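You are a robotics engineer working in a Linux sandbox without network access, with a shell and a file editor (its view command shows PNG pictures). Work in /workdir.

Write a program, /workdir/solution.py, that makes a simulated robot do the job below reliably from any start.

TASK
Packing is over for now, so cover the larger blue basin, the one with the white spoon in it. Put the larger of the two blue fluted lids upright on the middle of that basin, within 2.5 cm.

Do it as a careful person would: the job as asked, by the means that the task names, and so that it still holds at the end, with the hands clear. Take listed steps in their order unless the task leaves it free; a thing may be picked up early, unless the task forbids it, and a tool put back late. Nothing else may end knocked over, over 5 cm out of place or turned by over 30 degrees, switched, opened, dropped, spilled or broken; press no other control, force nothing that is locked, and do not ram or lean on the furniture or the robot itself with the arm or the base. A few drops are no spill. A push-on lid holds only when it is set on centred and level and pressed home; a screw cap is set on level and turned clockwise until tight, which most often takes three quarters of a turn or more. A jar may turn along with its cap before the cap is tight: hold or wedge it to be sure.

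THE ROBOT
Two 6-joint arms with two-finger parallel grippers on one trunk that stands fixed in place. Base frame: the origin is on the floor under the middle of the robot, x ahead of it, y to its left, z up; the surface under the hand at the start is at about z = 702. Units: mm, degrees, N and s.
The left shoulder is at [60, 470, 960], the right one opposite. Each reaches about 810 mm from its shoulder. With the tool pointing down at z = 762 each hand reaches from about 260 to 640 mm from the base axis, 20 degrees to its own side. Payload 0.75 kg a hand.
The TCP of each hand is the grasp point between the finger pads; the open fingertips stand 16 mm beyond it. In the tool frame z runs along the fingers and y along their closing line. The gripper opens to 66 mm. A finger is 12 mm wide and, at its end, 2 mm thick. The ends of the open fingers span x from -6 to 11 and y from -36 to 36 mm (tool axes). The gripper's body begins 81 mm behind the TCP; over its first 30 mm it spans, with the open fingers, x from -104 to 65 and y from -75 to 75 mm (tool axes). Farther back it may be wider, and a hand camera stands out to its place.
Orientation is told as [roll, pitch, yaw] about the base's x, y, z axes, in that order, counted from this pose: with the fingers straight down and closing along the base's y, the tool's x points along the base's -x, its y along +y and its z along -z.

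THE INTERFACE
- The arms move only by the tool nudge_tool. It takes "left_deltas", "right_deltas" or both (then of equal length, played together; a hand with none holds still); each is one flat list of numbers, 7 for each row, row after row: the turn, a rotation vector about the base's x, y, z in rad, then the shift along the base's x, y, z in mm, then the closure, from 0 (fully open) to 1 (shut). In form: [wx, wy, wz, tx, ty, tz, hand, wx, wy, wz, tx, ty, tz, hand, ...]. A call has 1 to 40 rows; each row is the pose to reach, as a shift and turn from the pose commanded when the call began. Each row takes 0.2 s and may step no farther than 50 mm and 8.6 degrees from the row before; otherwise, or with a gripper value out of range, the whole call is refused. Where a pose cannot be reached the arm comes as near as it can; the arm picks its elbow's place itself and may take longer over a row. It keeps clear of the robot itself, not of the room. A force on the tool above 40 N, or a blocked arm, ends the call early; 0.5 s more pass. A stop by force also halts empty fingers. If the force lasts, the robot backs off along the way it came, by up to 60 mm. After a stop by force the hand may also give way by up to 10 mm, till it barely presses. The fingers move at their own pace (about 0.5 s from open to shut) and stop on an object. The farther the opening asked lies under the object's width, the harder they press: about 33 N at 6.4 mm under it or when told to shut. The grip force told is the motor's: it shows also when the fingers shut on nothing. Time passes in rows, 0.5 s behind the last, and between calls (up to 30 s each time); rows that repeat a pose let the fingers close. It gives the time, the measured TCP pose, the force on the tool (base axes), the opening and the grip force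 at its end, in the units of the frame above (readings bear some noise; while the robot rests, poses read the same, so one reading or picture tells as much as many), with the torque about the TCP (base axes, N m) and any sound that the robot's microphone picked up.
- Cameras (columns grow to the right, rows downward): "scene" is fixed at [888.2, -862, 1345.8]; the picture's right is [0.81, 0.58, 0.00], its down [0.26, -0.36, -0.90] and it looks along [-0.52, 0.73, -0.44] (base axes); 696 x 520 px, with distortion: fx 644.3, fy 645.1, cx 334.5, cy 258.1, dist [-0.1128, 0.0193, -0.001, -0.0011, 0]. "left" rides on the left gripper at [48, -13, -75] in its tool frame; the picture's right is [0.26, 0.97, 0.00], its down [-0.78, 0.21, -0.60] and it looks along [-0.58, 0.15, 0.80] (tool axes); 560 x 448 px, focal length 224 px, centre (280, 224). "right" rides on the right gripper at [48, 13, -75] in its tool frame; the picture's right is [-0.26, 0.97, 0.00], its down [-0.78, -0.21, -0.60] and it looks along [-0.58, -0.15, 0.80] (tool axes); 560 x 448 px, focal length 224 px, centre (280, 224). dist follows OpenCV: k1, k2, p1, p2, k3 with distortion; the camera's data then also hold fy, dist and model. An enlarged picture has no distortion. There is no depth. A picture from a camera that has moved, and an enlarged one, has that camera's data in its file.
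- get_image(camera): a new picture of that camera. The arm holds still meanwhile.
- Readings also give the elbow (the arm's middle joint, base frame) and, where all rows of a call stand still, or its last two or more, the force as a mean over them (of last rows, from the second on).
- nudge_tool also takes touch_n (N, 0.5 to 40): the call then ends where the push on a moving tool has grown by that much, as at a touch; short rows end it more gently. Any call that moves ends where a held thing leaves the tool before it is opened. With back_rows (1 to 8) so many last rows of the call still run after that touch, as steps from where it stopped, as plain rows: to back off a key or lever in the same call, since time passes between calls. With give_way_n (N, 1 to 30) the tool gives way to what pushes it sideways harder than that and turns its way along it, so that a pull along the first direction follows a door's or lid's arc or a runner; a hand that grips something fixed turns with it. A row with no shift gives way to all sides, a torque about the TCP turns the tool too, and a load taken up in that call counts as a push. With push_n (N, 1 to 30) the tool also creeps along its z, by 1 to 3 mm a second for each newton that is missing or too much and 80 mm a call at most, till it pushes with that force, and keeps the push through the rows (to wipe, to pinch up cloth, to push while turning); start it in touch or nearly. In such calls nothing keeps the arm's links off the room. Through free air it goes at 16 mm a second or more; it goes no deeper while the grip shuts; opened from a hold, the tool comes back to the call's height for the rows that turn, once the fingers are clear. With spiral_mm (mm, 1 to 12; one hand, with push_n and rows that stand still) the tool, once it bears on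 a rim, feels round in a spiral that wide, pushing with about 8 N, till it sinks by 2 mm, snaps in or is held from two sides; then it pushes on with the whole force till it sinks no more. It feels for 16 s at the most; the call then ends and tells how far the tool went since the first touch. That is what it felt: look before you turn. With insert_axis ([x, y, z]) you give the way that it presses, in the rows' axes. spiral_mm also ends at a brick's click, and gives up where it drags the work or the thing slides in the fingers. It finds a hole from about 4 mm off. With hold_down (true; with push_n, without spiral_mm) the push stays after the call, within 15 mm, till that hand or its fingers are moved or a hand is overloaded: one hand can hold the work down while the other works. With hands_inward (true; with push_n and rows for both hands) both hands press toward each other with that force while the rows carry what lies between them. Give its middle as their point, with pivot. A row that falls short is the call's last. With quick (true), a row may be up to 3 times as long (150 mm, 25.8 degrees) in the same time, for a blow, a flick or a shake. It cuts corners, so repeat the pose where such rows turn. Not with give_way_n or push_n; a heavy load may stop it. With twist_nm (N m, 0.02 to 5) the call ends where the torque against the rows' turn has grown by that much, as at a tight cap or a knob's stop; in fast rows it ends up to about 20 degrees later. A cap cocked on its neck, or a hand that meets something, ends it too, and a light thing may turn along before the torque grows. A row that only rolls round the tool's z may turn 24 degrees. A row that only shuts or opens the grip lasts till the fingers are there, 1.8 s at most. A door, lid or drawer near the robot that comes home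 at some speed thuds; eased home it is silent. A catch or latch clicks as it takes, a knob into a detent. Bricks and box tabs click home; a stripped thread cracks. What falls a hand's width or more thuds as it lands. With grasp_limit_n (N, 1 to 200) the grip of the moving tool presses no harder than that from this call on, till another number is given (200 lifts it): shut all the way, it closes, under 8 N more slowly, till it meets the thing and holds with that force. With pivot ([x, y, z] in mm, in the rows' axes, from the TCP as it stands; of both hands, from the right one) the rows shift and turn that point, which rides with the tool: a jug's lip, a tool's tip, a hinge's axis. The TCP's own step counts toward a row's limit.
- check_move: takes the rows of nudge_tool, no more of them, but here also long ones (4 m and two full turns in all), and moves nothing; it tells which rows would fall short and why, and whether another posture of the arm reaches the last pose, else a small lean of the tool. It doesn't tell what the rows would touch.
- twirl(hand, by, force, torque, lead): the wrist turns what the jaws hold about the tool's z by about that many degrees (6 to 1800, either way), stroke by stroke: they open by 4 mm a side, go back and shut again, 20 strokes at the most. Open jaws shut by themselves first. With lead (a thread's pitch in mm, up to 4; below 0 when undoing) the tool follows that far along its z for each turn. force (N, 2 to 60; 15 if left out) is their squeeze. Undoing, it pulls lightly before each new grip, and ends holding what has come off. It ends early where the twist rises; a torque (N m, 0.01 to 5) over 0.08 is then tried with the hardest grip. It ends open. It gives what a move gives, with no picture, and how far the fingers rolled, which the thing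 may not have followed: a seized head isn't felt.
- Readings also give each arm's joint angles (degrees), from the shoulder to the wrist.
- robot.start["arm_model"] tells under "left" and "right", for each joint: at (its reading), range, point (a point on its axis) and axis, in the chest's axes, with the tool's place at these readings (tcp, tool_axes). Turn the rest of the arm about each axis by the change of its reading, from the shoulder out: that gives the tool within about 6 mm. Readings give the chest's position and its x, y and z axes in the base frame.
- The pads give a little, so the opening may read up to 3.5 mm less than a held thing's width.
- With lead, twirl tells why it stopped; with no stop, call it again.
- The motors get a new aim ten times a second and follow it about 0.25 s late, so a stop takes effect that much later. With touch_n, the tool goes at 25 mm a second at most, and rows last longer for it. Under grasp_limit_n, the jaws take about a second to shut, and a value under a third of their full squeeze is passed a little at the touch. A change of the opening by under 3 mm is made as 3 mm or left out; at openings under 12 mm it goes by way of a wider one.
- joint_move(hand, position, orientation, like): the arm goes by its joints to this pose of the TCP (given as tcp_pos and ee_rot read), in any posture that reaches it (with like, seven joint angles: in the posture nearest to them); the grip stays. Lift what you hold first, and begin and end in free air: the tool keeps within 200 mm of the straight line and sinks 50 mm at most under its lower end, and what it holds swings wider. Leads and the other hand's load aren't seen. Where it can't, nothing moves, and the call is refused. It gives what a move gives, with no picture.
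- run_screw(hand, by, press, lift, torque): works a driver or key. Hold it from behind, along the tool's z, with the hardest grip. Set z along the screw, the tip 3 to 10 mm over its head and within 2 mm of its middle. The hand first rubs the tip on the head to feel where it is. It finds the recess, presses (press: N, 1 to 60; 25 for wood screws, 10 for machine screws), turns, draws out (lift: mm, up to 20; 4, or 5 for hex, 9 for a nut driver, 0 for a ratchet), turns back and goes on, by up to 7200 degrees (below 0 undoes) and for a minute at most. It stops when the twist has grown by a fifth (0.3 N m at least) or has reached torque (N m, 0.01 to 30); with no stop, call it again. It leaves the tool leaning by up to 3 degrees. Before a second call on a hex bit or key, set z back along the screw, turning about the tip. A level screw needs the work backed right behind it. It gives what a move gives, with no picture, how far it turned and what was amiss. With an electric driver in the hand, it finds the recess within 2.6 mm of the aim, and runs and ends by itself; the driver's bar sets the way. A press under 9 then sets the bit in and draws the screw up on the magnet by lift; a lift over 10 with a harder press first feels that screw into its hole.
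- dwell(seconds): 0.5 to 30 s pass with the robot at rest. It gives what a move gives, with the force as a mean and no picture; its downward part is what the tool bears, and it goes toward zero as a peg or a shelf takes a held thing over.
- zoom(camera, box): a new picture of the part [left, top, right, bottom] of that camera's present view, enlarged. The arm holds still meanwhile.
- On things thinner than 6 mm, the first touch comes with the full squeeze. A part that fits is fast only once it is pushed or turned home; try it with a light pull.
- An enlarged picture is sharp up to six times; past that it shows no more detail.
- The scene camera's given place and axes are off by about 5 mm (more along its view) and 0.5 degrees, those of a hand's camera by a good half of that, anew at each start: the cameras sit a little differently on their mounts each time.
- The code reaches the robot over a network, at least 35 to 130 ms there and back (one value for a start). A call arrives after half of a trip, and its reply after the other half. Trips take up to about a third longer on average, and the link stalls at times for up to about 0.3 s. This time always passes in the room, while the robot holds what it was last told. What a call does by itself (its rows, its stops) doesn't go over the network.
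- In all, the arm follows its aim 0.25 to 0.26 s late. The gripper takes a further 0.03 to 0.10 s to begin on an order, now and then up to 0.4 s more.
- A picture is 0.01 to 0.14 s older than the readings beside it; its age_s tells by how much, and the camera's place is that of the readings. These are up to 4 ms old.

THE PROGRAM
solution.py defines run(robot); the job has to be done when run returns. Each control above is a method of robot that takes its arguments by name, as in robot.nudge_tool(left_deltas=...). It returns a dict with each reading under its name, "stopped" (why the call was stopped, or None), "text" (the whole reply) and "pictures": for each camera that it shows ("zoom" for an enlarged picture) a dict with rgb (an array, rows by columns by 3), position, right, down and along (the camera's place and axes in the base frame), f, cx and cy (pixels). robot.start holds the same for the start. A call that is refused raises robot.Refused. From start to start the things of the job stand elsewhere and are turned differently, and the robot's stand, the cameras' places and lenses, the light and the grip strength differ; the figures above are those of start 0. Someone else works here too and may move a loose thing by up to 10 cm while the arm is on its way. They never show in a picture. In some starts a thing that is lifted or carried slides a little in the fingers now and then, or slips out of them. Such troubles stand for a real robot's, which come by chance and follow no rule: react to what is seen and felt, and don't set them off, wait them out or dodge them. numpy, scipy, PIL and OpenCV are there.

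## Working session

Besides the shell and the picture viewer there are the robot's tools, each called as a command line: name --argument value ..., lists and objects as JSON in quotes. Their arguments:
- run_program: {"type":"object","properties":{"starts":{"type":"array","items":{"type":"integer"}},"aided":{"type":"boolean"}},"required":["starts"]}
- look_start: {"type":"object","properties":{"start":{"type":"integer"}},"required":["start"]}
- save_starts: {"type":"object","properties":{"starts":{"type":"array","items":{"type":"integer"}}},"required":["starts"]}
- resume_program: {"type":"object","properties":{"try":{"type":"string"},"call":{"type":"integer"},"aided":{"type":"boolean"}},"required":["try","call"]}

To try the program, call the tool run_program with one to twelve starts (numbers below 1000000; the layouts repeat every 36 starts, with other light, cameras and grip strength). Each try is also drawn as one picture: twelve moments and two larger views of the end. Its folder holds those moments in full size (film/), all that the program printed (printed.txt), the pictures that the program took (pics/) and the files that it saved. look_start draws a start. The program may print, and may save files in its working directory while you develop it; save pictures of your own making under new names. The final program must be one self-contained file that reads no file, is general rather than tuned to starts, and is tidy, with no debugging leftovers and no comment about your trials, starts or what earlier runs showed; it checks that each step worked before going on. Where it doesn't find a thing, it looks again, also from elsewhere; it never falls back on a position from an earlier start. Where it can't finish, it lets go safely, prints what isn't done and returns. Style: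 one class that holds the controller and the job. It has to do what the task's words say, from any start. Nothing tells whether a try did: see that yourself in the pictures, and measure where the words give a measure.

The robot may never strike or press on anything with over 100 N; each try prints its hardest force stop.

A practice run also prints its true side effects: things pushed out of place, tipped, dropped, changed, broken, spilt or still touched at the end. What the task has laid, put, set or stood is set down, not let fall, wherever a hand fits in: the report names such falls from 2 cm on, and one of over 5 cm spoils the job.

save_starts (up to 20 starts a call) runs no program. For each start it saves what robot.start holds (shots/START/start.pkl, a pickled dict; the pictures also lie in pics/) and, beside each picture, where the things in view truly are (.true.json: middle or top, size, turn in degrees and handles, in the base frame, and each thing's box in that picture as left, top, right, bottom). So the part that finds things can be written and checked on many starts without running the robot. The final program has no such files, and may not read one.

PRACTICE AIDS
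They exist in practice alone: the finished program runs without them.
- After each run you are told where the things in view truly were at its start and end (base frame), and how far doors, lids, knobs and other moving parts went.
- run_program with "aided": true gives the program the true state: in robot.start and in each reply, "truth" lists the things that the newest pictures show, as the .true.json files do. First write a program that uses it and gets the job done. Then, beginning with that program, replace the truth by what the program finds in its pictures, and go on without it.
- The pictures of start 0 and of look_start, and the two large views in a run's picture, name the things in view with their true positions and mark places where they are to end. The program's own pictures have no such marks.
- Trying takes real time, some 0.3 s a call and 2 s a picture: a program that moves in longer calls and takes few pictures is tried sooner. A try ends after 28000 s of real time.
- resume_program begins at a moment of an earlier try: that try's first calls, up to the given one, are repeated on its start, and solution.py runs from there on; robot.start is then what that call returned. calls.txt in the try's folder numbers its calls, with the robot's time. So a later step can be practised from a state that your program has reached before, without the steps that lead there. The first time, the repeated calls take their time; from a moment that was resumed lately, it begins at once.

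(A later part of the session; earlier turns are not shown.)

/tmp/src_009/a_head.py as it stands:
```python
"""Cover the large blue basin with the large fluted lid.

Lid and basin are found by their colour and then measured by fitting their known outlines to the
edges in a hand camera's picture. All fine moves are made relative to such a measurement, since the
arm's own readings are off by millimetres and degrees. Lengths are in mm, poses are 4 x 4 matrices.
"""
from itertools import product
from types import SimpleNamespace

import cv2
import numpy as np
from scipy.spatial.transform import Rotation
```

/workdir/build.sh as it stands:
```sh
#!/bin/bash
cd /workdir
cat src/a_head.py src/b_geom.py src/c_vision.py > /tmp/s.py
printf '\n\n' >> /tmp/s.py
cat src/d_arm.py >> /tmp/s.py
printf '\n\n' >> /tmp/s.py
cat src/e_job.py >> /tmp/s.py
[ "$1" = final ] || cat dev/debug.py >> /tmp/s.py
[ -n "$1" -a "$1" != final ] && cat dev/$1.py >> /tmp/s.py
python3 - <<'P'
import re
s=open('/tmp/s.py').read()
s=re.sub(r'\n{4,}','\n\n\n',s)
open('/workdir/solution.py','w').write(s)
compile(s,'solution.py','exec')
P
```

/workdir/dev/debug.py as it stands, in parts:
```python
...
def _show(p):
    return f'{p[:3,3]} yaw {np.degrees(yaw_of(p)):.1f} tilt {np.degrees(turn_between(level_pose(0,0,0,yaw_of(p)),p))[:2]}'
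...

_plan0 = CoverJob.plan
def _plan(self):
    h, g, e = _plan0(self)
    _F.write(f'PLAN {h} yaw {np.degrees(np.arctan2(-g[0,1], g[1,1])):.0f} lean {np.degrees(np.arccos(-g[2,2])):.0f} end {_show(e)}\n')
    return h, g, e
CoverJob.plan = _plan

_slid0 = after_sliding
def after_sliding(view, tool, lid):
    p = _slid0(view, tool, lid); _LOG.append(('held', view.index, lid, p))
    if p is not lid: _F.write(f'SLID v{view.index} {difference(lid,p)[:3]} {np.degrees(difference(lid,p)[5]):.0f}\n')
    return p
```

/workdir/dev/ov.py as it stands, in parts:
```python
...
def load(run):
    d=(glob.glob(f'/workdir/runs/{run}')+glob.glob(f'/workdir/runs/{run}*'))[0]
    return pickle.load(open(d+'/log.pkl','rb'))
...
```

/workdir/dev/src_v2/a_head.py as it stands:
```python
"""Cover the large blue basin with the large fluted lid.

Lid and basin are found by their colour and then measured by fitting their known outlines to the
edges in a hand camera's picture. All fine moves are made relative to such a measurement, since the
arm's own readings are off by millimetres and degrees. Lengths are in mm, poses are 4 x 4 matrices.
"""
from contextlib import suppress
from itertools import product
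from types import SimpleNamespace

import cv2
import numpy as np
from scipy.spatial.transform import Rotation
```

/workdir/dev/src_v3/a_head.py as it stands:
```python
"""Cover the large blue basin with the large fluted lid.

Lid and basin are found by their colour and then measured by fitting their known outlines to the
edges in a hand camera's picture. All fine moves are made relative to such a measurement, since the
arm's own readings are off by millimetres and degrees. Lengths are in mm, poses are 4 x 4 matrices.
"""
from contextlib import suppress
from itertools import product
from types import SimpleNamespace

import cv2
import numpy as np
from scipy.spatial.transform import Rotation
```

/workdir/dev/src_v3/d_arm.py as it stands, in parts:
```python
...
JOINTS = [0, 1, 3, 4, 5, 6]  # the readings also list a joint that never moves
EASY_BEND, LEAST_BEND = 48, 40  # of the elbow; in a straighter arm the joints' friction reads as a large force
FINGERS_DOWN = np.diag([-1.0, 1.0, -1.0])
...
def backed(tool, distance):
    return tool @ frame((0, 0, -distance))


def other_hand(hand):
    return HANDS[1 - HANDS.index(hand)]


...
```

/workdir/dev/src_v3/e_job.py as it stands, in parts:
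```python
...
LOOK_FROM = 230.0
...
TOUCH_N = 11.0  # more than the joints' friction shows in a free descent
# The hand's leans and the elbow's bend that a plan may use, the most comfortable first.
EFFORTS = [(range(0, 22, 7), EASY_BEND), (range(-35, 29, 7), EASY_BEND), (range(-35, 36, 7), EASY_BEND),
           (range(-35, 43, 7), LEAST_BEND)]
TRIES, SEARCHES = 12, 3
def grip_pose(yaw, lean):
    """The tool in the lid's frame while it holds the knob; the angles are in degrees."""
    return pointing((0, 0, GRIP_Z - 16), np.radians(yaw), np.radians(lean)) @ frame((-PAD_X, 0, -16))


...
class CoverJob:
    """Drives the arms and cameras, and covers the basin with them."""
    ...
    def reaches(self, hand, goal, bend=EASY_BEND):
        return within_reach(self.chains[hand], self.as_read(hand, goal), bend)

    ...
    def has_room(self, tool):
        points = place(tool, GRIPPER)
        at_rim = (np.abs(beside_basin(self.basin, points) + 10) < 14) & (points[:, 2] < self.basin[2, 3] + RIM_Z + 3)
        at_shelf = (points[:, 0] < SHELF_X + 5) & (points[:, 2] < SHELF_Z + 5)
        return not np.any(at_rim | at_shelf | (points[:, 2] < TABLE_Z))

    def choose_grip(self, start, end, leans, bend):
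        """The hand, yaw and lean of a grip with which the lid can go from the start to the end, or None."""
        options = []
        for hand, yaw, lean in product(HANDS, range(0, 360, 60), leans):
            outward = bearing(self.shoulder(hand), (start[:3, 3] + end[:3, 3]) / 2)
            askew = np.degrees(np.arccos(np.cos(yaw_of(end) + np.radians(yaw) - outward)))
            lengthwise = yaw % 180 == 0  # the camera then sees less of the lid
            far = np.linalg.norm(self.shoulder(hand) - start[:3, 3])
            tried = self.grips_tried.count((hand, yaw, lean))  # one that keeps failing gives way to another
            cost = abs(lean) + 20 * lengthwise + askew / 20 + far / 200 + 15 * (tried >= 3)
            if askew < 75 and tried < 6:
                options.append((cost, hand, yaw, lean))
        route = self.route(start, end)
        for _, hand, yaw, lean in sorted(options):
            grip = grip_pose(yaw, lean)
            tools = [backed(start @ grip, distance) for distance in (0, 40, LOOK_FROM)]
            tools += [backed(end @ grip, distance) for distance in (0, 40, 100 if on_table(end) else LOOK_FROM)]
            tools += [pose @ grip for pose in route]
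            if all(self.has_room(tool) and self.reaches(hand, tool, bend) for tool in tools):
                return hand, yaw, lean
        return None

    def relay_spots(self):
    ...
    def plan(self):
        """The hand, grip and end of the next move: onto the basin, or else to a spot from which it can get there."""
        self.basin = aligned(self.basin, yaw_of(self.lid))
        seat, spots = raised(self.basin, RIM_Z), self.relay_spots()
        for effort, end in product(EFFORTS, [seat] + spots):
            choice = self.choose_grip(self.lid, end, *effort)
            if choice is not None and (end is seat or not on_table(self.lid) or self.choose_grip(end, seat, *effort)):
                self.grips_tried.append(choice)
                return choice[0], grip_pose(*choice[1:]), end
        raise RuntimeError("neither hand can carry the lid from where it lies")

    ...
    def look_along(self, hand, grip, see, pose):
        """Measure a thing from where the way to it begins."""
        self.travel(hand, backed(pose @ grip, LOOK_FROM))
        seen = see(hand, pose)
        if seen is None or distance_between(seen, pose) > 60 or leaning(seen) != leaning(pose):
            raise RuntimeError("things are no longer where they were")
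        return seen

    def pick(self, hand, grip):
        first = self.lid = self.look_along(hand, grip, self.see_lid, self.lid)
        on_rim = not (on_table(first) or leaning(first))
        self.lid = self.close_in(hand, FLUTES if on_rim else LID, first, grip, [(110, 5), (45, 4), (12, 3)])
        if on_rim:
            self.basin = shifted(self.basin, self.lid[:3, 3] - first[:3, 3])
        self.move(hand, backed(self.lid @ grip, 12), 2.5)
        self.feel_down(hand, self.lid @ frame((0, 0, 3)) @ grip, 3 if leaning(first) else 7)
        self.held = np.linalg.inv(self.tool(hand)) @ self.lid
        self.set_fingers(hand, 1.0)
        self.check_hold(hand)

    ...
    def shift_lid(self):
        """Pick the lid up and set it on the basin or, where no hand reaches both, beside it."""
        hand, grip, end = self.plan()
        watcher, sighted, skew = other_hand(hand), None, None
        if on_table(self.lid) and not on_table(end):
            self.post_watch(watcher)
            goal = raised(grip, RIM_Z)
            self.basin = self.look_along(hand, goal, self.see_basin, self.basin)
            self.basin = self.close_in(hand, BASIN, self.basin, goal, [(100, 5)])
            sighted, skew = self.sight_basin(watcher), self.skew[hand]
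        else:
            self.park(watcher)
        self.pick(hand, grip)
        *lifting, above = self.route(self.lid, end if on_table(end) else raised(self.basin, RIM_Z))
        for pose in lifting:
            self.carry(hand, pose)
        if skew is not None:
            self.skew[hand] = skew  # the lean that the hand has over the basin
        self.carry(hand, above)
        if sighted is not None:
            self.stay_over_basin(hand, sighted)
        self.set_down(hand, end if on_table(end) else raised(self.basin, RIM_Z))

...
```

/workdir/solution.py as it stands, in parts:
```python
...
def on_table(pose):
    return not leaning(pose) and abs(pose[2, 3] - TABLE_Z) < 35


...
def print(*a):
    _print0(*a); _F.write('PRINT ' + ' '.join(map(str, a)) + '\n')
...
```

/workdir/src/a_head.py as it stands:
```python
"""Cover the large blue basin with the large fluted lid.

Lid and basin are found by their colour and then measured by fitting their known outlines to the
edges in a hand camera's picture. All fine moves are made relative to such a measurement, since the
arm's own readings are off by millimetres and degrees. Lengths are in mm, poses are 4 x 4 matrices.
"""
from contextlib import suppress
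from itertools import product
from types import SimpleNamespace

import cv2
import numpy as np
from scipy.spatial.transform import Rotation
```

```bash
cd /workdir; python3 - <<'P'
s=open('src/e_job.py').read()
def rep(a,b):
    global s
    assert s.count(a)==1,(s.count(a),a)
    s=s.replace(a,b)
rep('''    def choose_grip(self, start, end, leans, bend):
''','''    def suits(self, hand, grip, start, route, end, bend):
        """Whether the hand has room and reach for looking, picking, carrying and letting go with this grip."""
        tools = [backed(start @ grip, distance) for distance in (0, 40, LOOK_FROM)]
        tools += [backed(end @ grip, distance) for distance in (0, 40, 100 if on_table(end) else LOOK_FROM)]
        tools += [pose @ grip for pose in route]
        return all(self.has_room(tool) and self.reaches(hand, tool, bend) for tool in tools)

    def choose_grip(self, start, end, leans, bend):
''')
rep('''            grip = grip_pose(yaw, lean)
            tools = [backed(start @ grip, distance) for distance in (0, 40, LOOK_FROM)]
            tools += [backed(end @ grip, distance) for distance in (0, 40, 100 if on_table(end) else LOOK_FROM)]
            tools += [pose @ grip for pose in route]
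            if all(self.has_room(tool) and self.reaches(hand, tool, bend) for tool in tools):
                return hand, yaw, lean
        return None
''','''            if self.suits(hand, grip_pose(yaw, lean), start, route, end, bend):
                return hand, yaw, lean
        return None

    def eased_grip(self, hand, yaw, lean, end):
        """The planned grip, leant a little farther if the lid, as this hand measures it, is at its arm's limit."""
        route = self.route(self.lid, end)
        grips = [grip_pose(yaw, steeper) for steeper in range(lean, min(lean + 12, MOST_LEAN) + 1, 4)]
        return next((grip for grip in grips if self.suits(hand, grip, self.lid, route, end, FAIR_BEND)), grips[0])
''')
rep('''        """The hand, grip and end of the next move: onto the basin, or else to a spot from which it can get there."""''',
    '''        """The grip and end of the next move: onto the basin, or else to a spot from which the lid can get there."""''')
rep('''                return choice[0], grip_pose(*choice[1:]), end
''','''                return choice, end
''')
rep('''        first = self.lid = self.look_along(hand, grip, self.see_lid, self.lid)
''','''        first = self.lid
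''')
rep('''        hand, grip, end = self.plan()
        watcher, sighted, skew = other_hand(hand), None, None
''','''        (hand, yaw, lean), end = self.plan()
        grip, watcher, sighted, skew = grip_pose(yaw, lean), other_hand(hand), None, None
''')
rep('''        self.pick(hand, grip)
''','''        self.lid = self.look_along(hand, grip, self.see_lid, self.lid)
        self.pick(hand, self.eased_grip(hand, yaw, lean, end))
''')
rep('''# The hand's leans and the elbow's bend that a plan may use, the most comfortable first.
''','''MOST_LEAN = 42
# The hand's leans and the elbow's bend that a plan may use, the most comfortable first.
''')
rep('(range(-35, 43, 7), LEAST_BEND)]','(range(-35, MOST_LEAN + 1, 7), LEAST_BEND)]')
open('src/e_job.py','w').write(s)
s=open('src/d_arm.py').read()
rep('''EASY_BEND, LEAST_BEND = 48, 40  # of the elbow; in a straighter arm the joints' friction reads as a large force''',
    '''EASY_BEND, FAIR_BEND, LEAST_BEND = 48, 43, 40  # of the elbow; in a straighter arm friction reads as a large force''')
open('src/d_arm.py','w').write(s)
s=open('dev/debug.py').read()
a=s.index('_plan0 = CoverJob.plan'); b=s.index('_slid0 = after_sliding')
s=s[:a]+'''_plan0 = CoverJob.plan
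def _plan(self):
    c, e = _plan0(self)
    _F.write(f'PLAN {c} end {_show(e)}\\n')
    return c, e
CoverJob.plan = _plan
_eased0 = CoverJob.eased_grip
def _eased(self, hand, yaw, lean, end):
    g = _eased0(self, hand, yaw, lean, end)
    _F.write(f'EASED {lean} -> {np.degrees(np.arccos(-g[2,2])):.0f} ok {self.suits(hand, g, self.lid, self.route(self.lid, end), end, FAIR_BEND)}\\n')
    return g
CoverJob.eased_grip = _eased

'''+s[b:]
open('dev/debug.py','w').write(s)
P
./build.sh final; diff dev/final_v3.py solution.py; awk 'length>120' solution.py; ./build.sh
```

```text
579c579
< EASY_BEND, LEAST_BEND = 48, 40  # of the elbow; in a straighter arm the joints' friction reads as a large force
---
> EASY_BEND, FAIR_BEND, LEAST_BEND = 48, 43, 40  # of the elbow; in a straighter arm friction reads as a large force
668a669
> MOST_LEAN = 42
671c672
<            (range(-35, 43, 7), LEAST_BEND)]
---
>            (range(-35, MOST_LEAN + 1, 7), LEAST_BEND)]
920a922,928
>     def suits(self, hand, grip, start, route, end, bend):
>         """Whether the hand has room and reach for looking, picking, carrying and letting go with this grip."""
>         tools = [backed(start @ grip, distance) for distance in (0, 40, LOOK_FROM)]
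>         tools += [backed(end @ grip, distance) for distance in (0, 40, 100 if on_table(end) else LOOK_FROM)]
>         tools += [pose @ grip for pose in route]
>         return all(self.has_room(tool) and self.reaches(hand, tool, bend) for tool in tools)
> 
935,939c943
<             grip = grip_pose(yaw, lean)
<             tools = [backed(start @ grip, distance) for distance in (0, 40, LOOK_FROM)]
<             tools += [backed(end @ grip, distance) for distance in (0, 40, 100 if on_table(end) else LOOK_FROM)]
<             tools += [pose @ grip for pose in route]
<             if all(self.has_room(tool) and self.reaches(hand, tool, bend) for tool in tools):
---
>             if self.suits(hand, grip_pose(yaw, lean), start, route, end, bend):
942a947,952
>     def eased_grip(self, hand, yaw, lean, end):
>         """The planned grip, leant a little farther if the lid, as this hand measures it, is at its arm's limit."""
>         route = self.route(self.lid, end)
>         grips = [grip_pose(yaw, steeper) for steeper in range(lean, min(lean + 12, MOST_LEAN) + 1, 4)]
>         return next((grip for grip in grips if self.suits(hand, grip, self.lid, route, end, FAIR_BEND)), grips[0])
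> 
959c969
<         """The hand, grip and end of the next move: onto the basin, or else to a spot from which it can get there."""
---
>         """The grip and end of the next move: onto the basin, or else to a spot from which the lid can get there."""
966c976
<                 return choice[0], grip_pose(*choice[1:]), end
---
>                 return choice, end
1015c1025
<         first = self.lid = self.look_along(hand, grip, self.see_lid, self.lid)
---
>         first = self.lid
1055,1056c1065,1066
<         hand, grip, end = self.plan()
<         watcher, sighted, skew = other_hand(hand), None, None
---
>         (hand, yaw, lean), end = self.plan()
>         grip, watcher, sighted, skew = grip_pose(yaw, lean), other_hand(hand), None, None
1065c1075,1076
<         self.pick(hand, grip)
---
>         self.lid = self.look_along(hand, grip, self.see_lid, self.lid)
>         self.pick(hand, self.eased_grip(hand, yaw, lean, end))
```

run_program --starts '[648013,144010,900013,936010]' --aided true

```text
start 648013: the program ran to its end; ended at 206 s after 120 calls; force stops 0; side effects: none; picture: runs/021_start648013/film.png
truly, at the start (base frame, mm): large fluted lid middle [373.0, 171.0, 726.0], turned -90.0 degrees; large serving basin middle [408.0, -120.0, 743.0], turned -90.0 degrees; serving spoon middle [381.0, -129.0, 747.0], turned 39.0 degrees; icing crumb middle [353.0, -115.0, 707.0], turned -92.0 degrees; broken biscuit middle [356.0, -88.0, 709.0], turned -92.0 degrees; icing crumb middle [338.0, -91.0, 707.0], turned -92.0 degrees; ring biscuit middle [484.0, -126.0, 711.0], turned -92.0 degrees; icing crumb middle [360.0, -70.0, 708.0], turned -93.0 degrees; icing crumb middle [339.0, -81.0, 707.0], turned -92.0 degrees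; icing crumb middle [344.0, -70.0, 708.0], turned -92.0 degrees; ring biscuit middle [485.0, -87.0, 712.0], turned -92.0 degrees; crumpled film bag middle [683.0, 268.0, 710.0], its own corners [[642.0, 213.0, 710.0], [711.0, 206.0, 711.0], [723.0, 316.0, 709.0], [653.0, 323.0, 709.0]], 100% lying open; taped biscuit carton middle [756.0, -39.0, 822.0], turned -88.0 degrees
truly, at the end (base frame, mm): large fluted lid middle [403.0, -119.0, 807.0], turned -90.0 degrees; large serving basin middle [407.0, -120.0, 743.0], turned -91.0 degrees; serving spoon middle [382.0, -128.0, 747.0], turned 38.0 degrees; taped biscuit carton middle [756.0, -39.0, 822.0], turned -88.0 degrees
Starting afresh, since the lid is no longer where it was.
Done: the large lid lies on the middle of the large basin.

start 144010: the program ran to its end; ended at 227 s after 136 calls; force stops 0; side effects: none; picture: runs/021_start144010/film.png
truly, at the start (base frame, mm): large fluted lid middle [320.0, 140.0, 726.0], turned -90.0 degrees; large serving basin middle [390.0, -142.0, 743.0], turned -90.0 degrees; serving spoon middle [363.0, -151.0, 747.0], turned 39.0 degrees; ring biscuit middle [466.0, -148.0, 711.0], turned -92.0 degrees; icing crumb middle [335.0, -137.0, 707.0], turned -92.0 degrees; broken biscuit middle [338.0, -110.0, 709.0], turned -92.0 degrees; ring biscuit middle [467.0, -109.0, 712.0], turned -92.0 degrees; icing crumb middle [342.0, -92.0, 708.0], turned -93.0 degrees; icing crumb middle [320.0, -113.0, 707.0], turned -92.0 degrees; icing crumb middle [326.0, -92.0, 708.0], turned -92.0 degrees; icing crumb middle [321.0, -103.0, 707.0], turned -92.0 degrees; taped biscuit carton middle [706.0, 11.0, 822.0], turned -88.0 degrees
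truly, at the end (base frame, mm): large fluted lid middle [385.0, -147.0, 809.0], turned -91.0 degrees; large serving basin middle [390.0, -142.0, 743.0], turned -90.0 degrees; serving spoon middle [364.0, -151.0, 747.0], turned 39.0 degrees; broken biscuit middle [338.0, -110.0, 709.0], turned -92.0 degrees; taped biscuit carton middle [706.0, 11.0, 822.0], turned -88.0 degrees
Starting afresh, since the left arm was stopped: stopped in row 6 (left hand): the held thing left the tool; the commanded pose is now the measured one.
Done: the large lid lies on the middle of the large basin.

start 900013: the program ran to its end; ended at 283 s after 156 calls; force stops 0; side effects: none; picture: runs/021_start900013/film.png
truly, at the start (base frame, mm): large fluted lid middle [373.0, 171.0, 726.0], turned -90.0 degrees; large serving basin middle [408.0, -120.0, 743.0], turned -90.0 degrees; serving spoon middle [381.0, -129.0, 747.0], turned 39.0 degrees; broken biscuit middle [356.0, -88.0, 709.0], turned -92.0 degrees; icing crumb middle [353.0, -115.0, 707.0], turned -92.0 degrees; icing crumb middle [360.0, -70.0, 708.0], turned -93.0 degrees; ring biscuit middle [484.0, -126.0, 711.0], turned -92.0 degrees; icing crumb middle [338.0, -91.0, 707.0], turned -92.0 degrees; ring biscuit middle [485.0, -87.0, 712.0], turned -92.0 degrees; icing crumb middle [344.0, -70.0, 708.0], turned -92.0 degrees; icing crumb middle [339.0, -81.0, 707.0], turned -92.0 degrees; taped biscuit carton middle [756.0, -39.0, 822.0], turned -88.0 degrees; crumpled film bag middle [683.0, 267.0, 710.0], its own corners [[642.0, 213.0, 710.0], [711.0, 206.0, 711.0], [723.0, 316.0, 709.0], [653.0, 323.0, 709.0]], 100% lying open
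truly, at the end (base frame, mm): large fluted lid middle [410.0, -118.0, 802.0], turned -90.0 degrees; large serving basin middle [408.0, -120.0, 743.0], turned -90.0 degrees; serving spoon middle [396.0, -125.0, 744.0], turned 45.0 degrees; taped biscuit carton middle [756.0, -39.0, 822.0], turned -88.0 degrees
Starting afresh, since the lid is no longer where it was.
Starting afresh, since the right arm was stopped: stopped in row 12 (right hand): the held thing left the tool; the commanded pose is now the measured one.
Done: the large lid lies on the middle of the large basin.

start 936010: the program ran to its end; ended at 185 s after 110 calls; force stops 0; side effects: none; picture: runs/021_start936010/film.png
truly, at the start (base frame, mm): large fluted lid middle [320.0, 140.0, 726.0], turned -90.0 degrees; large serving basin middle [390.0, -142.0, 743.0], turned -90.0 degrees; serving spoon middle [363.0, -151.0, 747.0], turned 39.0 degrees; ring biscuit middle [466.0, -148.0, 711.0], turned -92.0 degrees; icing crumb middle [335.0, -137.0, 707.0], turned -92.0 degrees; broken biscuit middle [338.0, -110.0, 709.0], turned -92.0 degrees; ring biscuit middle [467.0, -109.0, 712.0], turned -92.0 degrees; icing crumb middle [342.0, -92.0, 708.0], turned -93.0 degrees; icing crumb middle [320.0, -113.0, 707.0], turned -92.0 degrees; icing crumb middle [326.0, -92.0, 708.0], turned -92.0 degrees; icing crumb middle [321.0, -103.0, 707.0], turned -92.0 degrees; taped biscuit carton middle [706.0, 11.0, 822.0], turned -88.0 degrees; crumpled film bag middle [633.0, 317.0, 710.0], its own corners [[592.0, 263.0, 710.0], [661.0, 256.0, 711.0], [673.0, 366.0, 709.0], [603.0, 373.0, 709.0]], 100% lying open
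truly, at the end (base frame, mm): large fluted lid middle [385.0, -141.0, 807.0], turned -89.0 degrees; large serving basin middle [390.0, -142.0, 743.0], turned -90.0 degrees; serving spoon middle [364.0, -150.0, 747.0], turned 39.0 degrees; taped biscuit carton middle [706.0, 11.0, 822.0], turned -88.0 degrees
Done: the large lid lies on the middle of the large basin.
```

```bash
cd /workdir; for d in runs/021_*; do echo $d; grep -E 'PLAN|EASED' $d/trace.txt | cut -c1-70; python3 - $d <<'P'
import re,sys,numpy as np
J=[];F=[]
for l in open(sys.argv[1]+'/trace.txt'):
    m=re.search(r'F \[([^\]]*)\] op \S+ J \[([^\]]*)\]',l)
    if m: F.append(np.linalg.norm(eval(m[1]))); J.append(eval(m[2])[3])
print('  least elbow',min(J),' largest force at a move\'s end',round(max(F),1))
P
done; ./build.sh final; md5sum solution.py; python3 -c "
for s in [972001,972004,972007,972010,972013,972016,972019,972022,972025,972028,972031,972034]: print(s,s%36,end='; ')"
```

```text
runs/021_start144010
PLAN ('left', 300, 0) end [318.4  64.5 702. ] yaw 0.9 tilt [0. 0.]
EASED 0 -> 0 ok True
PLAN ('left', 300, 0) end [317.3  65.3 702. ] yaw 0.7 tilt [0. 0.]
EASED 0 -> 0 ok True
PLAN ('right', 60, 14) end [ 383.  -140.2  789.1] yaw 0.7 tilt [ 0. -0
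EASED 14 -> 14 ok True
  least elbow 57.6  largest force at a move's end 26.4
runs/021_start648013
PLAN ('left', 300, 0) end [372.3  93.7 702. ] yaw -1.8 tilt [0. 0.]
EASED 0 -> 0 ok True
PLAN ('left', 300, 0) end [366.9  94.5 702. ] yaw -1.7 tilt [0. 0.]
EASED 0 -> 0 ok True
PLAN ('right', 60, 21) end [ 406.9 -110.5  783.5] yaw -1.7 tilt [-0. -
EASED 21 -> 25 ok True
  least elbow 48.5  largest force at a move's end 32.5
runs/021_start900013
PLAN ('left', 300, 0) end [372.7  89.6 702. ] yaw -2.0 tilt [0. 0.]
EASED 0 -> 0 ok True
PLAN ('left', 300, 0) end [366.   90.4 702. ] yaw -1.8 tilt [0. 0.]
EASED 0 -> 0 ok True
PLAN ('right', 60, 21) end [ 405.7 -114.7  787.3] yaw -1.8 tilt [-0. -
EASED 21 -> 21 ok True
PLAN ('right', 60, 21) end [ 406.1 -115.4  787.7] yaw -1.9 tilt [-0. -
EASED 21 -> 25 ok True
  least elbow 40.6  largest force at a move's end 35.4
runs/021_start936010
PLAN ('left', 300, 0) end [314.9  63.6 702. ] yaw 0.7 tilt [0. 0.]
EASED 0 -> 0 ok True
PLAN ('right', 60, 14) end [ 381.2 -140.3  789.1] yaw 0.5 tilt [-0. -0
EASED 14 -> 14 ok True
  least elbow 60.9  largest force at a move's end 26.7
be9fe741000335832802cf0fcd8a16d4  solution.py
972001 1; 972004 4; 972007 7; 972010 10; 972013 13; 972016 16; 972019 19; 972022 22; 972025 25; 972028 28; 972031 31; 972034 34; 
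```

run_program --starts '[972001,972004,972007,972010,972013,972016,972019,972022,972025,972028,972031,972034]'

```text
start 972001: the program ran to its end; ended at 108 s after 67 calls; force stops 0; side effects: none; picture: runs/022_start972001/film.png
truly, at the start (base frame, mm): large fluted lid middle [320.0, 70.0, 726.0], turned -90.0 degrees; large serving basin middle [390.0, -157.0, 743.0], turned -90.0 degrees; serving spoon middle [363.0, -166.0, 747.0], turned 39.0 degrees; icing crumb middle [335.0, -152.0, 707.0], turned -92.0 degrees; broken biscuit middle [338.0, -125.0, 709.0], turned -92.0 degrees; icing crumb middle [320.0, -128.0, 707.0], turned -92.0 degrees; icing crumb middle [342.0, -107.0, 708.0], turned -93.0 degrees; icing crumb middle [321.0, -118.0, 707.0], turned -92.0 degrees; icing crumb middle [326.0, -107.0, 708.0], turned -92.0 degrees; ring biscuit middle [466.0, -163.0, 711.0], turned -92.0 degrees; ring biscuit middle [467.0, -124.0, 712.0], turned -92.0 degrees; taped biscuit carton middle [706.0, 11.0, 822.0], turned -88.0 degrees
truly, at the end (base frame, mm): large fluted lid middle [392.0, -159.0, 806.0], turned -89.0 degrees; large serving basin middle [390.0, -157.0, 743.0], turned -90.0 degrees; serving spoon middle [368.0, -164.0, 747.0], turned 41.0 degrees; taped biscuit carton middle [706.0, 11.0, 822.0], turned -88.0 degrees
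Done: the large lid lies on the middle of the large basin.

start 972004: the program ran to its end; ended at 236 s after 137 calls; force stops 0; side effects: none; picture: runs/022_start972004/film.png
truly, at the start (base frame, mm): large fluted lid middle [369.0, 165.0, 726.0], turned -90.0 degrees; large serving basin middle [440.0, -153.0, 743.0], turned -90.0 degrees; serving spoon middle [413.0, -162.0, 747.0], turned 39.0 degrees; icing crumb middle [385.0, -148.0, 707.0], turned -92.0 degrees; broken biscuit middle [388.0, -121.0, 709.0], turned -92.0 degrees; ring biscuit middle [516.0, -159.0, 711.0], turned -92.0 degrees; icing crumb middle [370.0, -124.0, 707.0], turned -92.0 degrees; icing crumb middle [371.0, -114.0, 707.0], turned -92.0 degrees; icing crumb middle [392.0, -103.0, 708.0], turned -93.0 degrees; icing crumb middle [376.0, -103.0, 708.0], turned -92.0 degrees; ring biscuit middle [517.0, -120.0, 712.0], turned -92.0 degrees; taped biscuit carton middle [756.0, 11.0, 822.0], turned -88.0 degrees; crumpled film bag middle [683.0, 318.0, 710.0], its own corners [[642.0, 263.0, 710.0], [711.0, 256.0, 711.0], [723.0, 366.0, 709.0], [653.0, 373.0, 709.0]], 100% lying open
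truly, at the end (base frame, mm): large fluted lid middle [443.0, -151.0, 806.0], turned -90.0 degrees; large serving basin middle [440.0, -153.0, 743.0], turned -90.0 degrees; serving spoon middle [417.0, -159.0, 747.0], turned 38.0 degrees; taped biscuit carton middle [756.0, 11.0, 822.0], turned -88.0 degrees
Starting afresh, since the left arm was stopped: stopped in row 6 (left hand): the held thing left the tool; the commanded pose is now the measured one.
Done: the large lid lies on the middle of the large basin.

start 972007: the program ran to its end; ended at 278 s after 168 calls; force stops 0; side effects: none; picture: runs/022_start972007/film.png
truly, at the start (base frame, mm): large fluted lid middle [424.0, 198.0, 726.0], turned -90.0 degrees; large serving basin middle [440.0, -18.0, 743.0], turned -90.0 degrees; icing crumb middle [385.0, -13.0, 707.0], turned -92.0 degrees; serving spoon middle [413.0, -27.0, 747.0], turned 39.0 degrees; icing crumb middle [371.0, 21.0, 707.0], turned -92.0 degrees; broken biscuit middle [388.0, 14.0, 709.0], turned -92.0 degrees; icing crumb middle [376.0, 32.0, 708.0], turned -92.0 degrees; ring biscuit middle [516.0, -24.0, 711.0], turned -92.0 degrees; ring biscuit middle [517.0, 15.0, 712.0], turned -92.0 degrees; crumpled film bag middle [683.0, 267.0, 710.0], its own corners [[642.0, 213.0, 710.0], [711.0, 206.0, 711.0], [723.0, 316.0, 709.0], [653.0, 323.0, 709.0]], 100% lying open
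truly, at the end (base frame, mm): large fluted lid middle [439.0, -14.0, 810.0], turned -91.0 degrees; large serving basin middle [436.0, -18.0, 743.0], turned -92.0 degrees; serving spoon middle [411.0, -25.0, 747.0], turned 38.0 degrees; ring biscuit middle [513.0, -25.0, 711.0], turned -93.0 degrees; taped biscuit carton middle [756.0, -39.0, 822.0], turned -88.0 degrees
Starting afresh, since the lid is no longer where it was.
Done: the large lid lies on the middle of the large basin.

start 972010: the program ran to its end; ended at 240 s after 141 calls; force stops 0; side effects: none; picture: runs/022_start972010/film.png
truly, at the start (base frame, mm): large fluted lid middle [320.0, 140.0, 726.0], turned -90.0 degrees; large serving basin middle [390.0, -142.0, 743.0], turned -90.0 degrees; serving spoon middle [363.0, -151.0, 747.0], turned 39.0 degrees; broken biscuit middle [338.0, -110.0, 709.0], turned -92.0 degrees; icing crumb middle [335.0, -137.0, 707.0], turned -92.0 degrees; icing crumb middle [320.0, -113.0, 707.0], turned -92.0 degrees; icing crumb middle [326.0, -92.0, 708.0], turned -92.0 degrees; icing crumb middle [321.0, -103.0, 707.0], turned -92.0 degrees; icing crumb middle [342.0, -92.0, 708.0], turned -93.0 degrees; ring biscuit middle [467.0, -109.0, 712.0], turned -92.0 degrees; ring biscuit middle [466.0, -148.0, 711.0], turned -92.0 degrees; taped biscuit carton middle [706.0, 11.0, 822.0], turned -88.0 degrees
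truly, at the end (base frame, mm): large fluted lid middle [385.0, -141.0, 807.0], turned -89.0 degrees; large serving basin middle [390.0, -142.0, 743.0], turned -90.0 degrees; serving spoon middle [365.0, -150.0, 747.0], turned 39.0 degrees; taped biscuit carton middle [706.0, 11.0, 822.0], turned -88.0 degrees
Starting afresh, since the right arm was stopped: stopped in row 10 (right hand): the held thing left the tool; the commanded pose is now the measured one.
Done: the large lid lies on the middle of the large basin.

start 972013: the program ran to its end; ended at 302 s after 178 calls; force stops 1, the hardest at 40 N; side effects: none; picture: runs/022_start972013/film.png
truly, at the start (base frame, mm): large fluted lid middle [373.0, 171.0, 726.0], turned -90.0 degrees; large serving basin middle [408.0, -120.0, 743.0], turned -90.0 degrees; serving spoon middle [381.0, -129.0, 747.0], turned 39.0 degrees; icing crumb middle [353.0, -115.0, 707.0], turned -92.0 degrees; broken biscuit middle [356.0, -88.0, 709.0], turned -92.0 degrees; icing crumb middle [391.0, -164.0, 706.0], turned -92.0 degrees; icing crumb middle [344.0, -70.0, 708.0], turned -92.0 degrees; ring biscuit middle [484.0, -126.0, 711.0], turned -92.0 degrees; ring biscuit middle [485.0, -87.0, 712.0], turned -92.0 degrees; crumpled film bag middle [683.0, 267.0, 710.0], its own corners [[642.0, 213.0, 710.0], [711.0, 206.0, 711.0], [723.0, 316.0, 709.0], [653.0, 323.0, 709.0]], 100% lying open; taped biscuit carton middle [756.0, -39.0, 822.0], turned -88.0 degrees
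truly, at the end (base frame, mm): large fluted lid middle [414.0, -120.0, 808.0], turned -91.0 degrees; large serving basin middle [408.0, -121.0, 743.0], turned -90.0 degrees; serving spoon middle [389.0, -128.0, 749.0], turned 33.0 degrees; taped biscuit carton middle [756.0, -39.0, 822.0], turned -88.0 degrees
Starting afresh, since the right arm was stopped: stopped in row 4 (right hand): the force on the tool passed its limit at 40 N (the readings are from after the stop); the commanded pose is now the measured one.
Done: the large lid lies on the middle of the large basin.

start 972016: the program ran to its end; ended at 164 s after 83 calls; force stops 0; side effects: none; picture: runs/022_start972016/film.png
truly, at the start (base frame, mm): large fluted lid middle [434.0, 368.0, 726.0], turned -90.0 degrees; large serving basin middle [440.0, -5.0, 743.0], turned -90.0 degrees; icing crumb middle [371.0, 34.0, 707.0], turned -92.0 degrees; icing crumb middle [385.0, 0.0, 707.0], turned -92.0 degrees; icing crumb middle [376.0, 45.0, 708.0], turned -92.0 degrees; broken biscuit middle [388.0, 27.0, 709.0], turned -92.0 degrees; serving spoon middle [413.0, -14.0, 747.0], turned 39.0 degrees; icing crumb middle [392.0, 45.0, 708.0], turned -93.0 degrees; ring biscuit middle [516.0, -11.0, 711.0], turned -92.0 degrees; ring biscuit middle [517.0, 28.0, 712.0], turned -92.0 degrees; four-ring packet middle [603.0, 627.0, 714.0], turned -97.0 degrees; crumpled film bag middle [683.0, 268.0, 710.0], its own corners [[642.0, 213.0, 710.0], [711.0, 206.0, 711.0], [723.0, 316.0, 709.0], [653.0, 323.0, 709.0]], 100% lying open
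truly, at the end (base frame, mm): large fluted lid middle [443.0, 0.0, 810.0], turned -88.0 degrees; large serving basin middle [440.0, -5.0, 743.0], turned -90.0 degrees; taped biscuit carton middle [756.0, -39.0, 822.0], turned -88.0 degrees
Starting afresh, since the lid is no longer where it was.
Done: the large lid lies on the middle of the large basin.

start 972019: the program ran to its end; ended at 167 s after 104 calls; force stops 0; side effects: none; picture: runs/022_start972019/film.png
truly, at the start (base frame, mm): large fluted lid middle [347.0, 277.0, 726.0], turned -90.0 degrees; large serving basin middle [390.0, -137.0, 743.0], turned -90.0 degrees; serving spoon middle [363.0, -146.0, 747.0], turned 39.0 degrees; broken biscuit middle [338.0, -105.0, 709.0], turned -92.0 degrees; icing crumb middle [326.0, -87.0, 708.0], turned -92.0 degrees; icing crumb middle [320.0, -108.0, 707.0], turned -92.0 degrees; icing crumb middle [342.0, -87.0, 708.0], turned -93.0 degrees; icing crumb middle [335.0, -132.0, 707.0], turned -92.0 degrees; crumpled film bag middle [633.0, 317.0, 710.0], its own corners [[592.0, 263.0, 710.0], [661.0, 256.0, 711.0], [673.0, 366.0, 709.0], [603.0, 373.0, 709.0]], 100% lying open; ring biscuit middle [467.0, -104.0, 712.0], turned -92.0 degrees; ring biscuit middle [466.0, -143.0, 711.0], turned -92.0 degrees; rubber scrap middle [735.0, 517.0, 709.0], turned -90.0 degrees; taped biscuit carton middle [706.0, 11.0, 822.0], turned -88.0 degrees; four-ring packet middle [553.0, 677.0, 714.0], turned -97.0 degrees
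truly, at the end (base frame, mm): large fluted lid middle [388.0, -137.0, 802.0], turned -91.0 degrees; large serving basin middle [389.0, -137.0, 743.0], turned -90.0 degrees; serving spoon middle [378.0, -142.0, 743.0], turned 46.0 degrees; taped biscuit carton middle [706.0, 11.0, 822.0], turned -88.0 degrees; four-ring packet middle [553.0, 677.0, 714.0], turned -97.0 degrees
Done: the large lid lies on the middle of the large basin.

start 972022: the program ran to its end; ended at 105 s after 66 calls; force stops 0; side effects: none; picture: runs/022_start972022/film.png
truly, at the start (base frame, mm): large fluted lid middle [308.0, 42.0, 726.0], turned -90.0 degrees; large serving basin middle [340.0, -159.0, 743.0], turned -90.0 degrees; serving spoon middle [313.0, -168.0, 747.0], turned 39.0 degrees; ring biscuit middle [416.0, -165.0, 711.0], turned -92.0 degrees; ring biscuit middle [417.0, -126.0, 712.0], turned -92.0 degrees; icing crumb middle [285.0, -154.0, 707.0], turned -92.0 degrees; broken biscuit middle [288.0, -127.0, 709.0], turned -92.0 degrees; icing crumb middle [270.0, -130.0, 707.0], turned -92.0 degrees; icing crumb middle [292.0, -109.0, 708.0], turned -93.0 degrees; icing crumb middle [271.0, -120.0, 707.0], turned -92.0 degrees; icing crumb middle [276.0, -109.0, 708.0], turned -92.0 degrees; taped biscuit carton middle [656.0, -39.0, 822.0], turned -88.0 degrees; crumpled film bag middle [583.0, 268.0, 710.0], its own corners [[542.0, 213.0, 710.0], [611.0, 206.0, 711.0], [623.0, 316.0, 709.0], [553.0, 323.0, 709.0]], 100% lying open
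truly, at the end (base frame, mm): large fluted lid middle [341.0, -158.0, 805.0], turned -91.0 degrees; large serving basin middle [340.0, -159.0, 743.0], turned -90.0 degrees; serving spoon middle [321.0, -166.0, 746.0], turned 43.0 degrees; taped biscuit carton middle [656.0, -39.0, 822.0], turned -88.0 degrees; four-ring packet middle [503.0, 627.0, 714.0], turned -97.0 degrees; full carrier bag middle [447.0, 725.0, 731.0], turned -102.0 degrees; crumpled film bag middle [583.0, 268.0, 710.0], its own corners [[542.0, 213.0, 710.0], [611.0, 206.0, 711.0], [623.0, 316.0, 709.0], [553.0, 323.0, 709.0]], 100% lying open
Done: the large lid lies on the middle of the large basin.

start 972025: the program ran to its end; ended at 97 s after 58 calls; force stops 0; side effects: none; picture: runs/022_start972025/film.png
truly, at the start (base frame, mm): large fluted lid middle [294.0, 330.0, 726.0], turned -90.0 degrees; large serving basin middle [340.0, 30.0, 743.0], turned -90.0 degrees; serving spoon middle [313.0, 21.0, 747.0], turned 39.0 degrees; icing crumb middle [285.0, 35.0, 707.0], turned -92.0 degrees; broken biscuit middle [288.0, 62.0, 709.0], turned -92.0 degrees; icing crumb middle [270.0, 59.0, 707.0], turned -92.0 degrees; icing crumb middle [271.0, 69.0, 707.0], turned -92.0 degrees; icing crumb middle [276.0, 80.0, 708.0], turned -92.0 degrees; icing crumb middle [292.0, 80.0, 708.0], turned -93.0 degrees; ring biscuit middle [416.0, 24.0, 711.0], turned -92.0 degrees; ring biscuit middle [417.0, 63.0, 712.0], turned -92.0 degrees; four-ring packet middle [503.0, 627.0, 714.0], turned -97.0 degrees; crumpled film bag middle [583.0, 268.0, 710.0], its own corners [[542.0, 213.0, 710.0], [611.0, 206.0, 711.0], [623.0, 316.0, 709.0], [553.0, 323.0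, 709.0]], 100% lying open; full carrier bag middle [447.0, 725.0, 731.0], turned -102.0 degrees; rubber scrap middle [685.0, 467.0, 709.0], turned -90.0 degrees; taped biscuit carton middle [656.0, -39.0, 822.0], turned -88.0 degrees
truly, at the end (base frame, mm): large fluted lid middle [338.0, 31.0, 809.0], turned -95.0 degrees; large serving basin middle [340.0, 29.0, 743.0], turned -90.0 degrees; serving spoon middle [317.0, 21.0, 747.0], turned 41.0 degrees; icing crumb middle [276.0, 79.0, 708.0], turned -92.0 degrees; ring biscuit middle [417.0, 63.0, 712.0], turned -92.0 degrees; taped biscuit carton middle [656.0, -39.0, 822.0], turned -88.0 degrees; crumpled film bag middle [583.0, 268.0, 710.0], its own corners [[542.0, 213.0, 710.0], [611.0, 206.0, 711.0], [623.0, 316.0, 709.0], [553.0, 323.0, 709.0]], 100% lying open
Done: the large lid lies on the middle of the large basin.

start 972028: the program ran to its end; ended at 426 s after 240 calls; force stops 0; side effects: none; picture: runs/022_start972028/film.png
truly, at the start (base frame, mm): large fluted lid middle [453.0, 306.0, 726.0], turned -90.0 degrees; large serving basin middle [426.0, -120.0, 743.0], turned -90.0 degrees; serving spoon middle [399.0, -129.0, 747.0], turned 39.0 degrees; broken biscuit middle [374.0, -88.0, 709.0], turned -92.0 degrees; icing crumb middle [362.0, -70.0, 708.0], turned -92.0 degrees; icing crumb middle [371.0, -115.0, 707.0], turned -92.0 degrees; ring biscuit middle [503.0, -87.0, 712.0], turned -92.0 degrees; ring biscuit middle [502.0, -126.0, 711.0], turned -92.0 degrees; crumpled film bag middle [733.0, 268.0, 710.0], its own corners [[692.0, 213.0, 710.0], [761.0, 206.0, 711.0], [773.0, 316.0, 709.0], [703.0, 323.0, 709.0]], 100% lying open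; four-ring packet middle [653.0, 627.0, 714.0], turned -97.0 degrees
truly, at the end (base frame, mm): large fluted lid middle [423.0, -118.0, 807.0], turned -89.0 degrees; large serving basin middle [426.0, -120.0, 743.0], turned -90.0 degrees; serving spoon middle [401.0, -128.0, 747.0], turned 39.0 degrees; taped biscuit carton middle [806.0, -39.0, 822.0], turned -88.0 degrees
Starting afresh, since the lid is no longer where it was.
Starting afresh, since the left arm was stopped: stopped in row 9 (left hand): the held thing left the tool; the commanded pose is now the measured one.
Starting afresh, since the right arm was stopped: stopped in row 6 (right hand): the held thing left the tool; the commanded pose is now the measured one.
Done: the large lid lies on the middle of the large basin.

start 972031: the program ran to its end; ended at 93 s after 58 calls; force stops 0; side effects: none; picture: runs/022_start972031/film.png
truly, at the start (base frame, mm): large fluted lid middle [364.0, -67.0, 726.0], turned -90.0 degrees; large serving basin middle [390.0, -293.0, 743.0], turned -90.0 degrees; icing crumb middle [373.0, -337.0, 706.0], turned -92.0 degrees; serving spoon middle [363.0, -302.0, 747.0], turned 39.0 degrees; ring biscuit middle [466.0, -299.0, 711.0], turned -92.0 degrees; icing crumb middle [335.0, -288.0, 707.0], turned -92.0 degrees; broken biscuit middle [338.0, -261.0, 709.0], turned -92.0 degrees; ring biscuit middle [467.0, -260.0, 712.0], turned -92.0 degrees; icing crumb middle [342.0, -243.0, 708.0], turned -93.0 degrees; icing crumb middle [326.0, -243.0, 708.0], turned -92.0 degrees; ring biscuit middle [337.0, -776.0, 727.0], turned -140.0 degrees; ring biscuit middle [387.0, -784.0, 732.0], turned -72.0 degrees; ring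 biscuit middle [364.0, -783.0, 719.0], turned 21.0 degrees; small serving basin middle [370.0, -800.0, 736.0], turned -86.0 degrees; ring biscuit middle [427.0, -795.0, 722.0], turned 45.0 degrees; ring biscuit middle [345.0, -810.0, 730.0], turned -101.0 degrees
truly, at the end (base frame, mm): large fluted lid middle [387.0, -292.0, 807.0], turned -90.0 degrees; large serving basin middle [390.0, -293.0, 743.0], turned -90.0 degrees; serving spoon middle [364.0, -301.0, 747.0], turned 39.0 degrees; four-ring packet middle [553.0, 627.0, 714.0], turned -97.0 degrees; taped biscuit carton middle [706.0, -39.0, 822.0], turned -88.0 degrees
Done: the large lid lies on the middle of the large basin.

start 972034: the program ran to its end; ended at 179 s after 104 calls; force stops 0; side effects: none; picture: runs/022_start972034/film.png
truly, at the start (base frame, mm): large fluted lid middle [355.0, 68.0, 726.0], turned -90.0 degrees; large serving basin middle [390.0, -189.0, 743.0], turned -90.0 degrees; serving spoon middle [363.0, -198.0, 747.0], turned 39.0 degrees; ring biscuit middle [466.0, -195.0, 711.0], turned -92.0 degrees; icing crumb middle [373.0, -233.0, 706.0], turned -92.0 degrees; ring biscuit middle [467.0, -156.0, 712.0], turned -92.0 degrees; icing crumb middle [335.0, -184.0, 707.0], turned -92.0 degrees; broken biscuit middle [338.0, -157.0, 709.0], turned -92.0 degrees; icing crumb middle [320.0, -160.0, 707.0], turned -92.0 degrees; icing crumb middle [342.0, -139.0, 708.0], turned -93.0 degrees; taped biscuit carton middle [706.0, -39.0, 822.0], turned -88.0 degrees
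truly, at the end (base frame, mm): large fluted lid middle [392.0, -190.0, 807.0], turned -90.0 degrees; large serving basin middle [390.0, -189.0, 743.0], turned -90.0 degrees; serving spoon middle [365.0, -197.0, 747.0], turned 39.0 degrees; taped biscuit carton middle [706.0, -39.0, 822.0], turned -88.0 degrees; four-ring packet middle [553.0, 627.0, 714.0], turned -97.0 degrees
Starting afresh, since the right arm was stopped: stopped in row 3 (right hand): the held thing left the tool; the commanded pose is now the measured one.
Done: the large lid lies on the middle of the large basin.
```

```bash
cd /workdir; cp solution.py dev/final_v4.py; rm -rf dev/src_v4; cp -r src dev/src_v4; d=runs/022_start972013; sed -n 70,112p $d/calls.txt | tr '\n' ';'; echo; python3 - <<'P'
import json,glob
fs=sorted(glob.glob('runs/022_start972013/pics/*.json'))[3:]
calls=[l.split() for l in open('runs/022_start972013/calls.txt') if 'get_image' in l]
for f,c in zip(fs,calls):
    j=json.load(open(f))
    if 60<int(c[0])<180 and 'right' in f: print(c[0],c[1],f[-14:-5],j['position'],j['along'])
P
```

```text
70 126.7 s nudge_tool;71 126.8 s get_image;72 128.8 s nudge_tool;73 130.0 s nudge_tool;74 131.2 s nudge_tool;75 132.4 s nudge_tool;76 133.7 s nudge_tool;77 134.9 s nudge_tool;78 136.3 s nudge_tool;79 138.1 s nudge_tool;80 138.2 s get_image;81 139.8 s nudge_tool;82 141.2 s nudge_tool;83 141.3 s get_image;84 144.2 s nudge_tool;85 145.7 s nudge_tool;86 145.8 s get_image;87 151.8 s nudge_tool;88 153.2 s nudge_tool;89 153.3 s get_image;90 154.9 s nudge_tool;91 155.0 s get_image;92 155.2 s get_image;93 156.9 s nudge_tool;94 158.4 s nudge_tool;95 159.8 s nudge_tool;96 161.3 s nudge_tool;97 162.7 s nudge_tool;98 164.1 s nudge_tool;99 164.3 s get_image;100 164.5 s get_image;101 165.9 s nudge_tool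;102 167.3 s nudge_tool;103 168.8 s nudge_tool;104 168.9 s get_image;105 170.4 s nudge_tool;106 170.5 s get_image;107 176.3 s nudge_tool;108 177.8 s nudge_tool;109 177.9 s get_image;110 180.8 s nudge_tool;111 182.3 s nudge_tool;112 182.4 s get_image;
64 116.9 082_right [284.2, -41.5, 1006.2] [0.5647, 0.6743, -0.4759]
67 122.0 086_right [299.7, 10.6, 904.0] [0.6253, 0.6335, -0.4557]
69 124.7 088_right [312.0, 29.8, 844.3] [0.6284, 0.635, -0.4492]
71 126.8 090_right [318.3, 42.3, 815.7] [0.626, 0.6335, -0.4549]
80 138.2 101_right [324.9, 50.5, 806.7] [0.6265, 0.6457, -0.4365]
83 141.3 104_right [324.6, 49.9, 821.3] [0.6226, 0.6392, -0.4513]
86 145.8 108_right [321.9, 49.0, 897.6] [0.6202, 0.6443, -0.4475]
89 153.3 112_right [381.8, -184.1, 893.2] [0.5958, 0.6944, -0.4034]
91 155.0 114_right [383.7, -184.0, 898.5] [0.5931, 0.7021, -0.3939]
99 164.3 123_right [384.7, -182.8, 877.6] [0.5992, 0.7014, -0.386]
104 168.9 128_right [381.9, -176.5, 888.7] [0.6545, 0.6524, -0.382]
106 170.5 131_right [369.4, -172.9, 896.2] [0.6587, 0.6572, -0.3663]
109 177.9 134_right [318.2, 59.0, 894.3] [0.7032, 0.5872, -0.401]
112 182.4 138_right [317.5, 56.4, 808.4] [0.6998, 0.5943, -0.3963]
126 210.4 154_right [403.3, -165.7, 1079.0] [0.3722, 0.5462, -0.7504]
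132 231.0 162_right [299.1, -267.3, 1074.1] [0.6055, 0.6776, -0.4174]
134 235.4 164_right [332.6, -220.1, 973.0] [0.6082, 0.6825, -0.4053]
137 239.8 167_right [267.7, -56.7, 992.3] [0.6235, 0.6659, -0.4096]
140 245.0 171_right [295.0, 13.6, 898.3] [0.672, 0.617, -0.4097]
142 247.8 173_right [308.7, 36.1, 840.8] [0.6682, 0.6211, -0.4097]
144 249.9 175_right [320.8, 47.2, 811.4] [0.6687, 0.6236, -0.4049]
153 261.4 185_right [327.3, 55.8, 803.8] [0.6684, 0.6313, -0.3933]
155 263.1 187_right [324.8, 54.0, 809.6] [0.6667, 0.628, -0.4013]
157 266.8 189_right [325.3, 54.2, 917.5] [0.6674, 0.6288, -0.399]
160 274.1 193_right [357.9, -178.9, 920.1] [0.6041, 0.6848, -0.4074]
163 276.2 196_right [358.5, -178.0, 894.5] [0.6063, 0.6845, -0.405]
177 301.6 211_right [383.3, -154.0, 1077.4] [0.3675, 0.4882, -0.7916]
178 301.8 212_right [383.3, -154.0, 1077.5] [0.3675, 0.4883, -0.7915]
```

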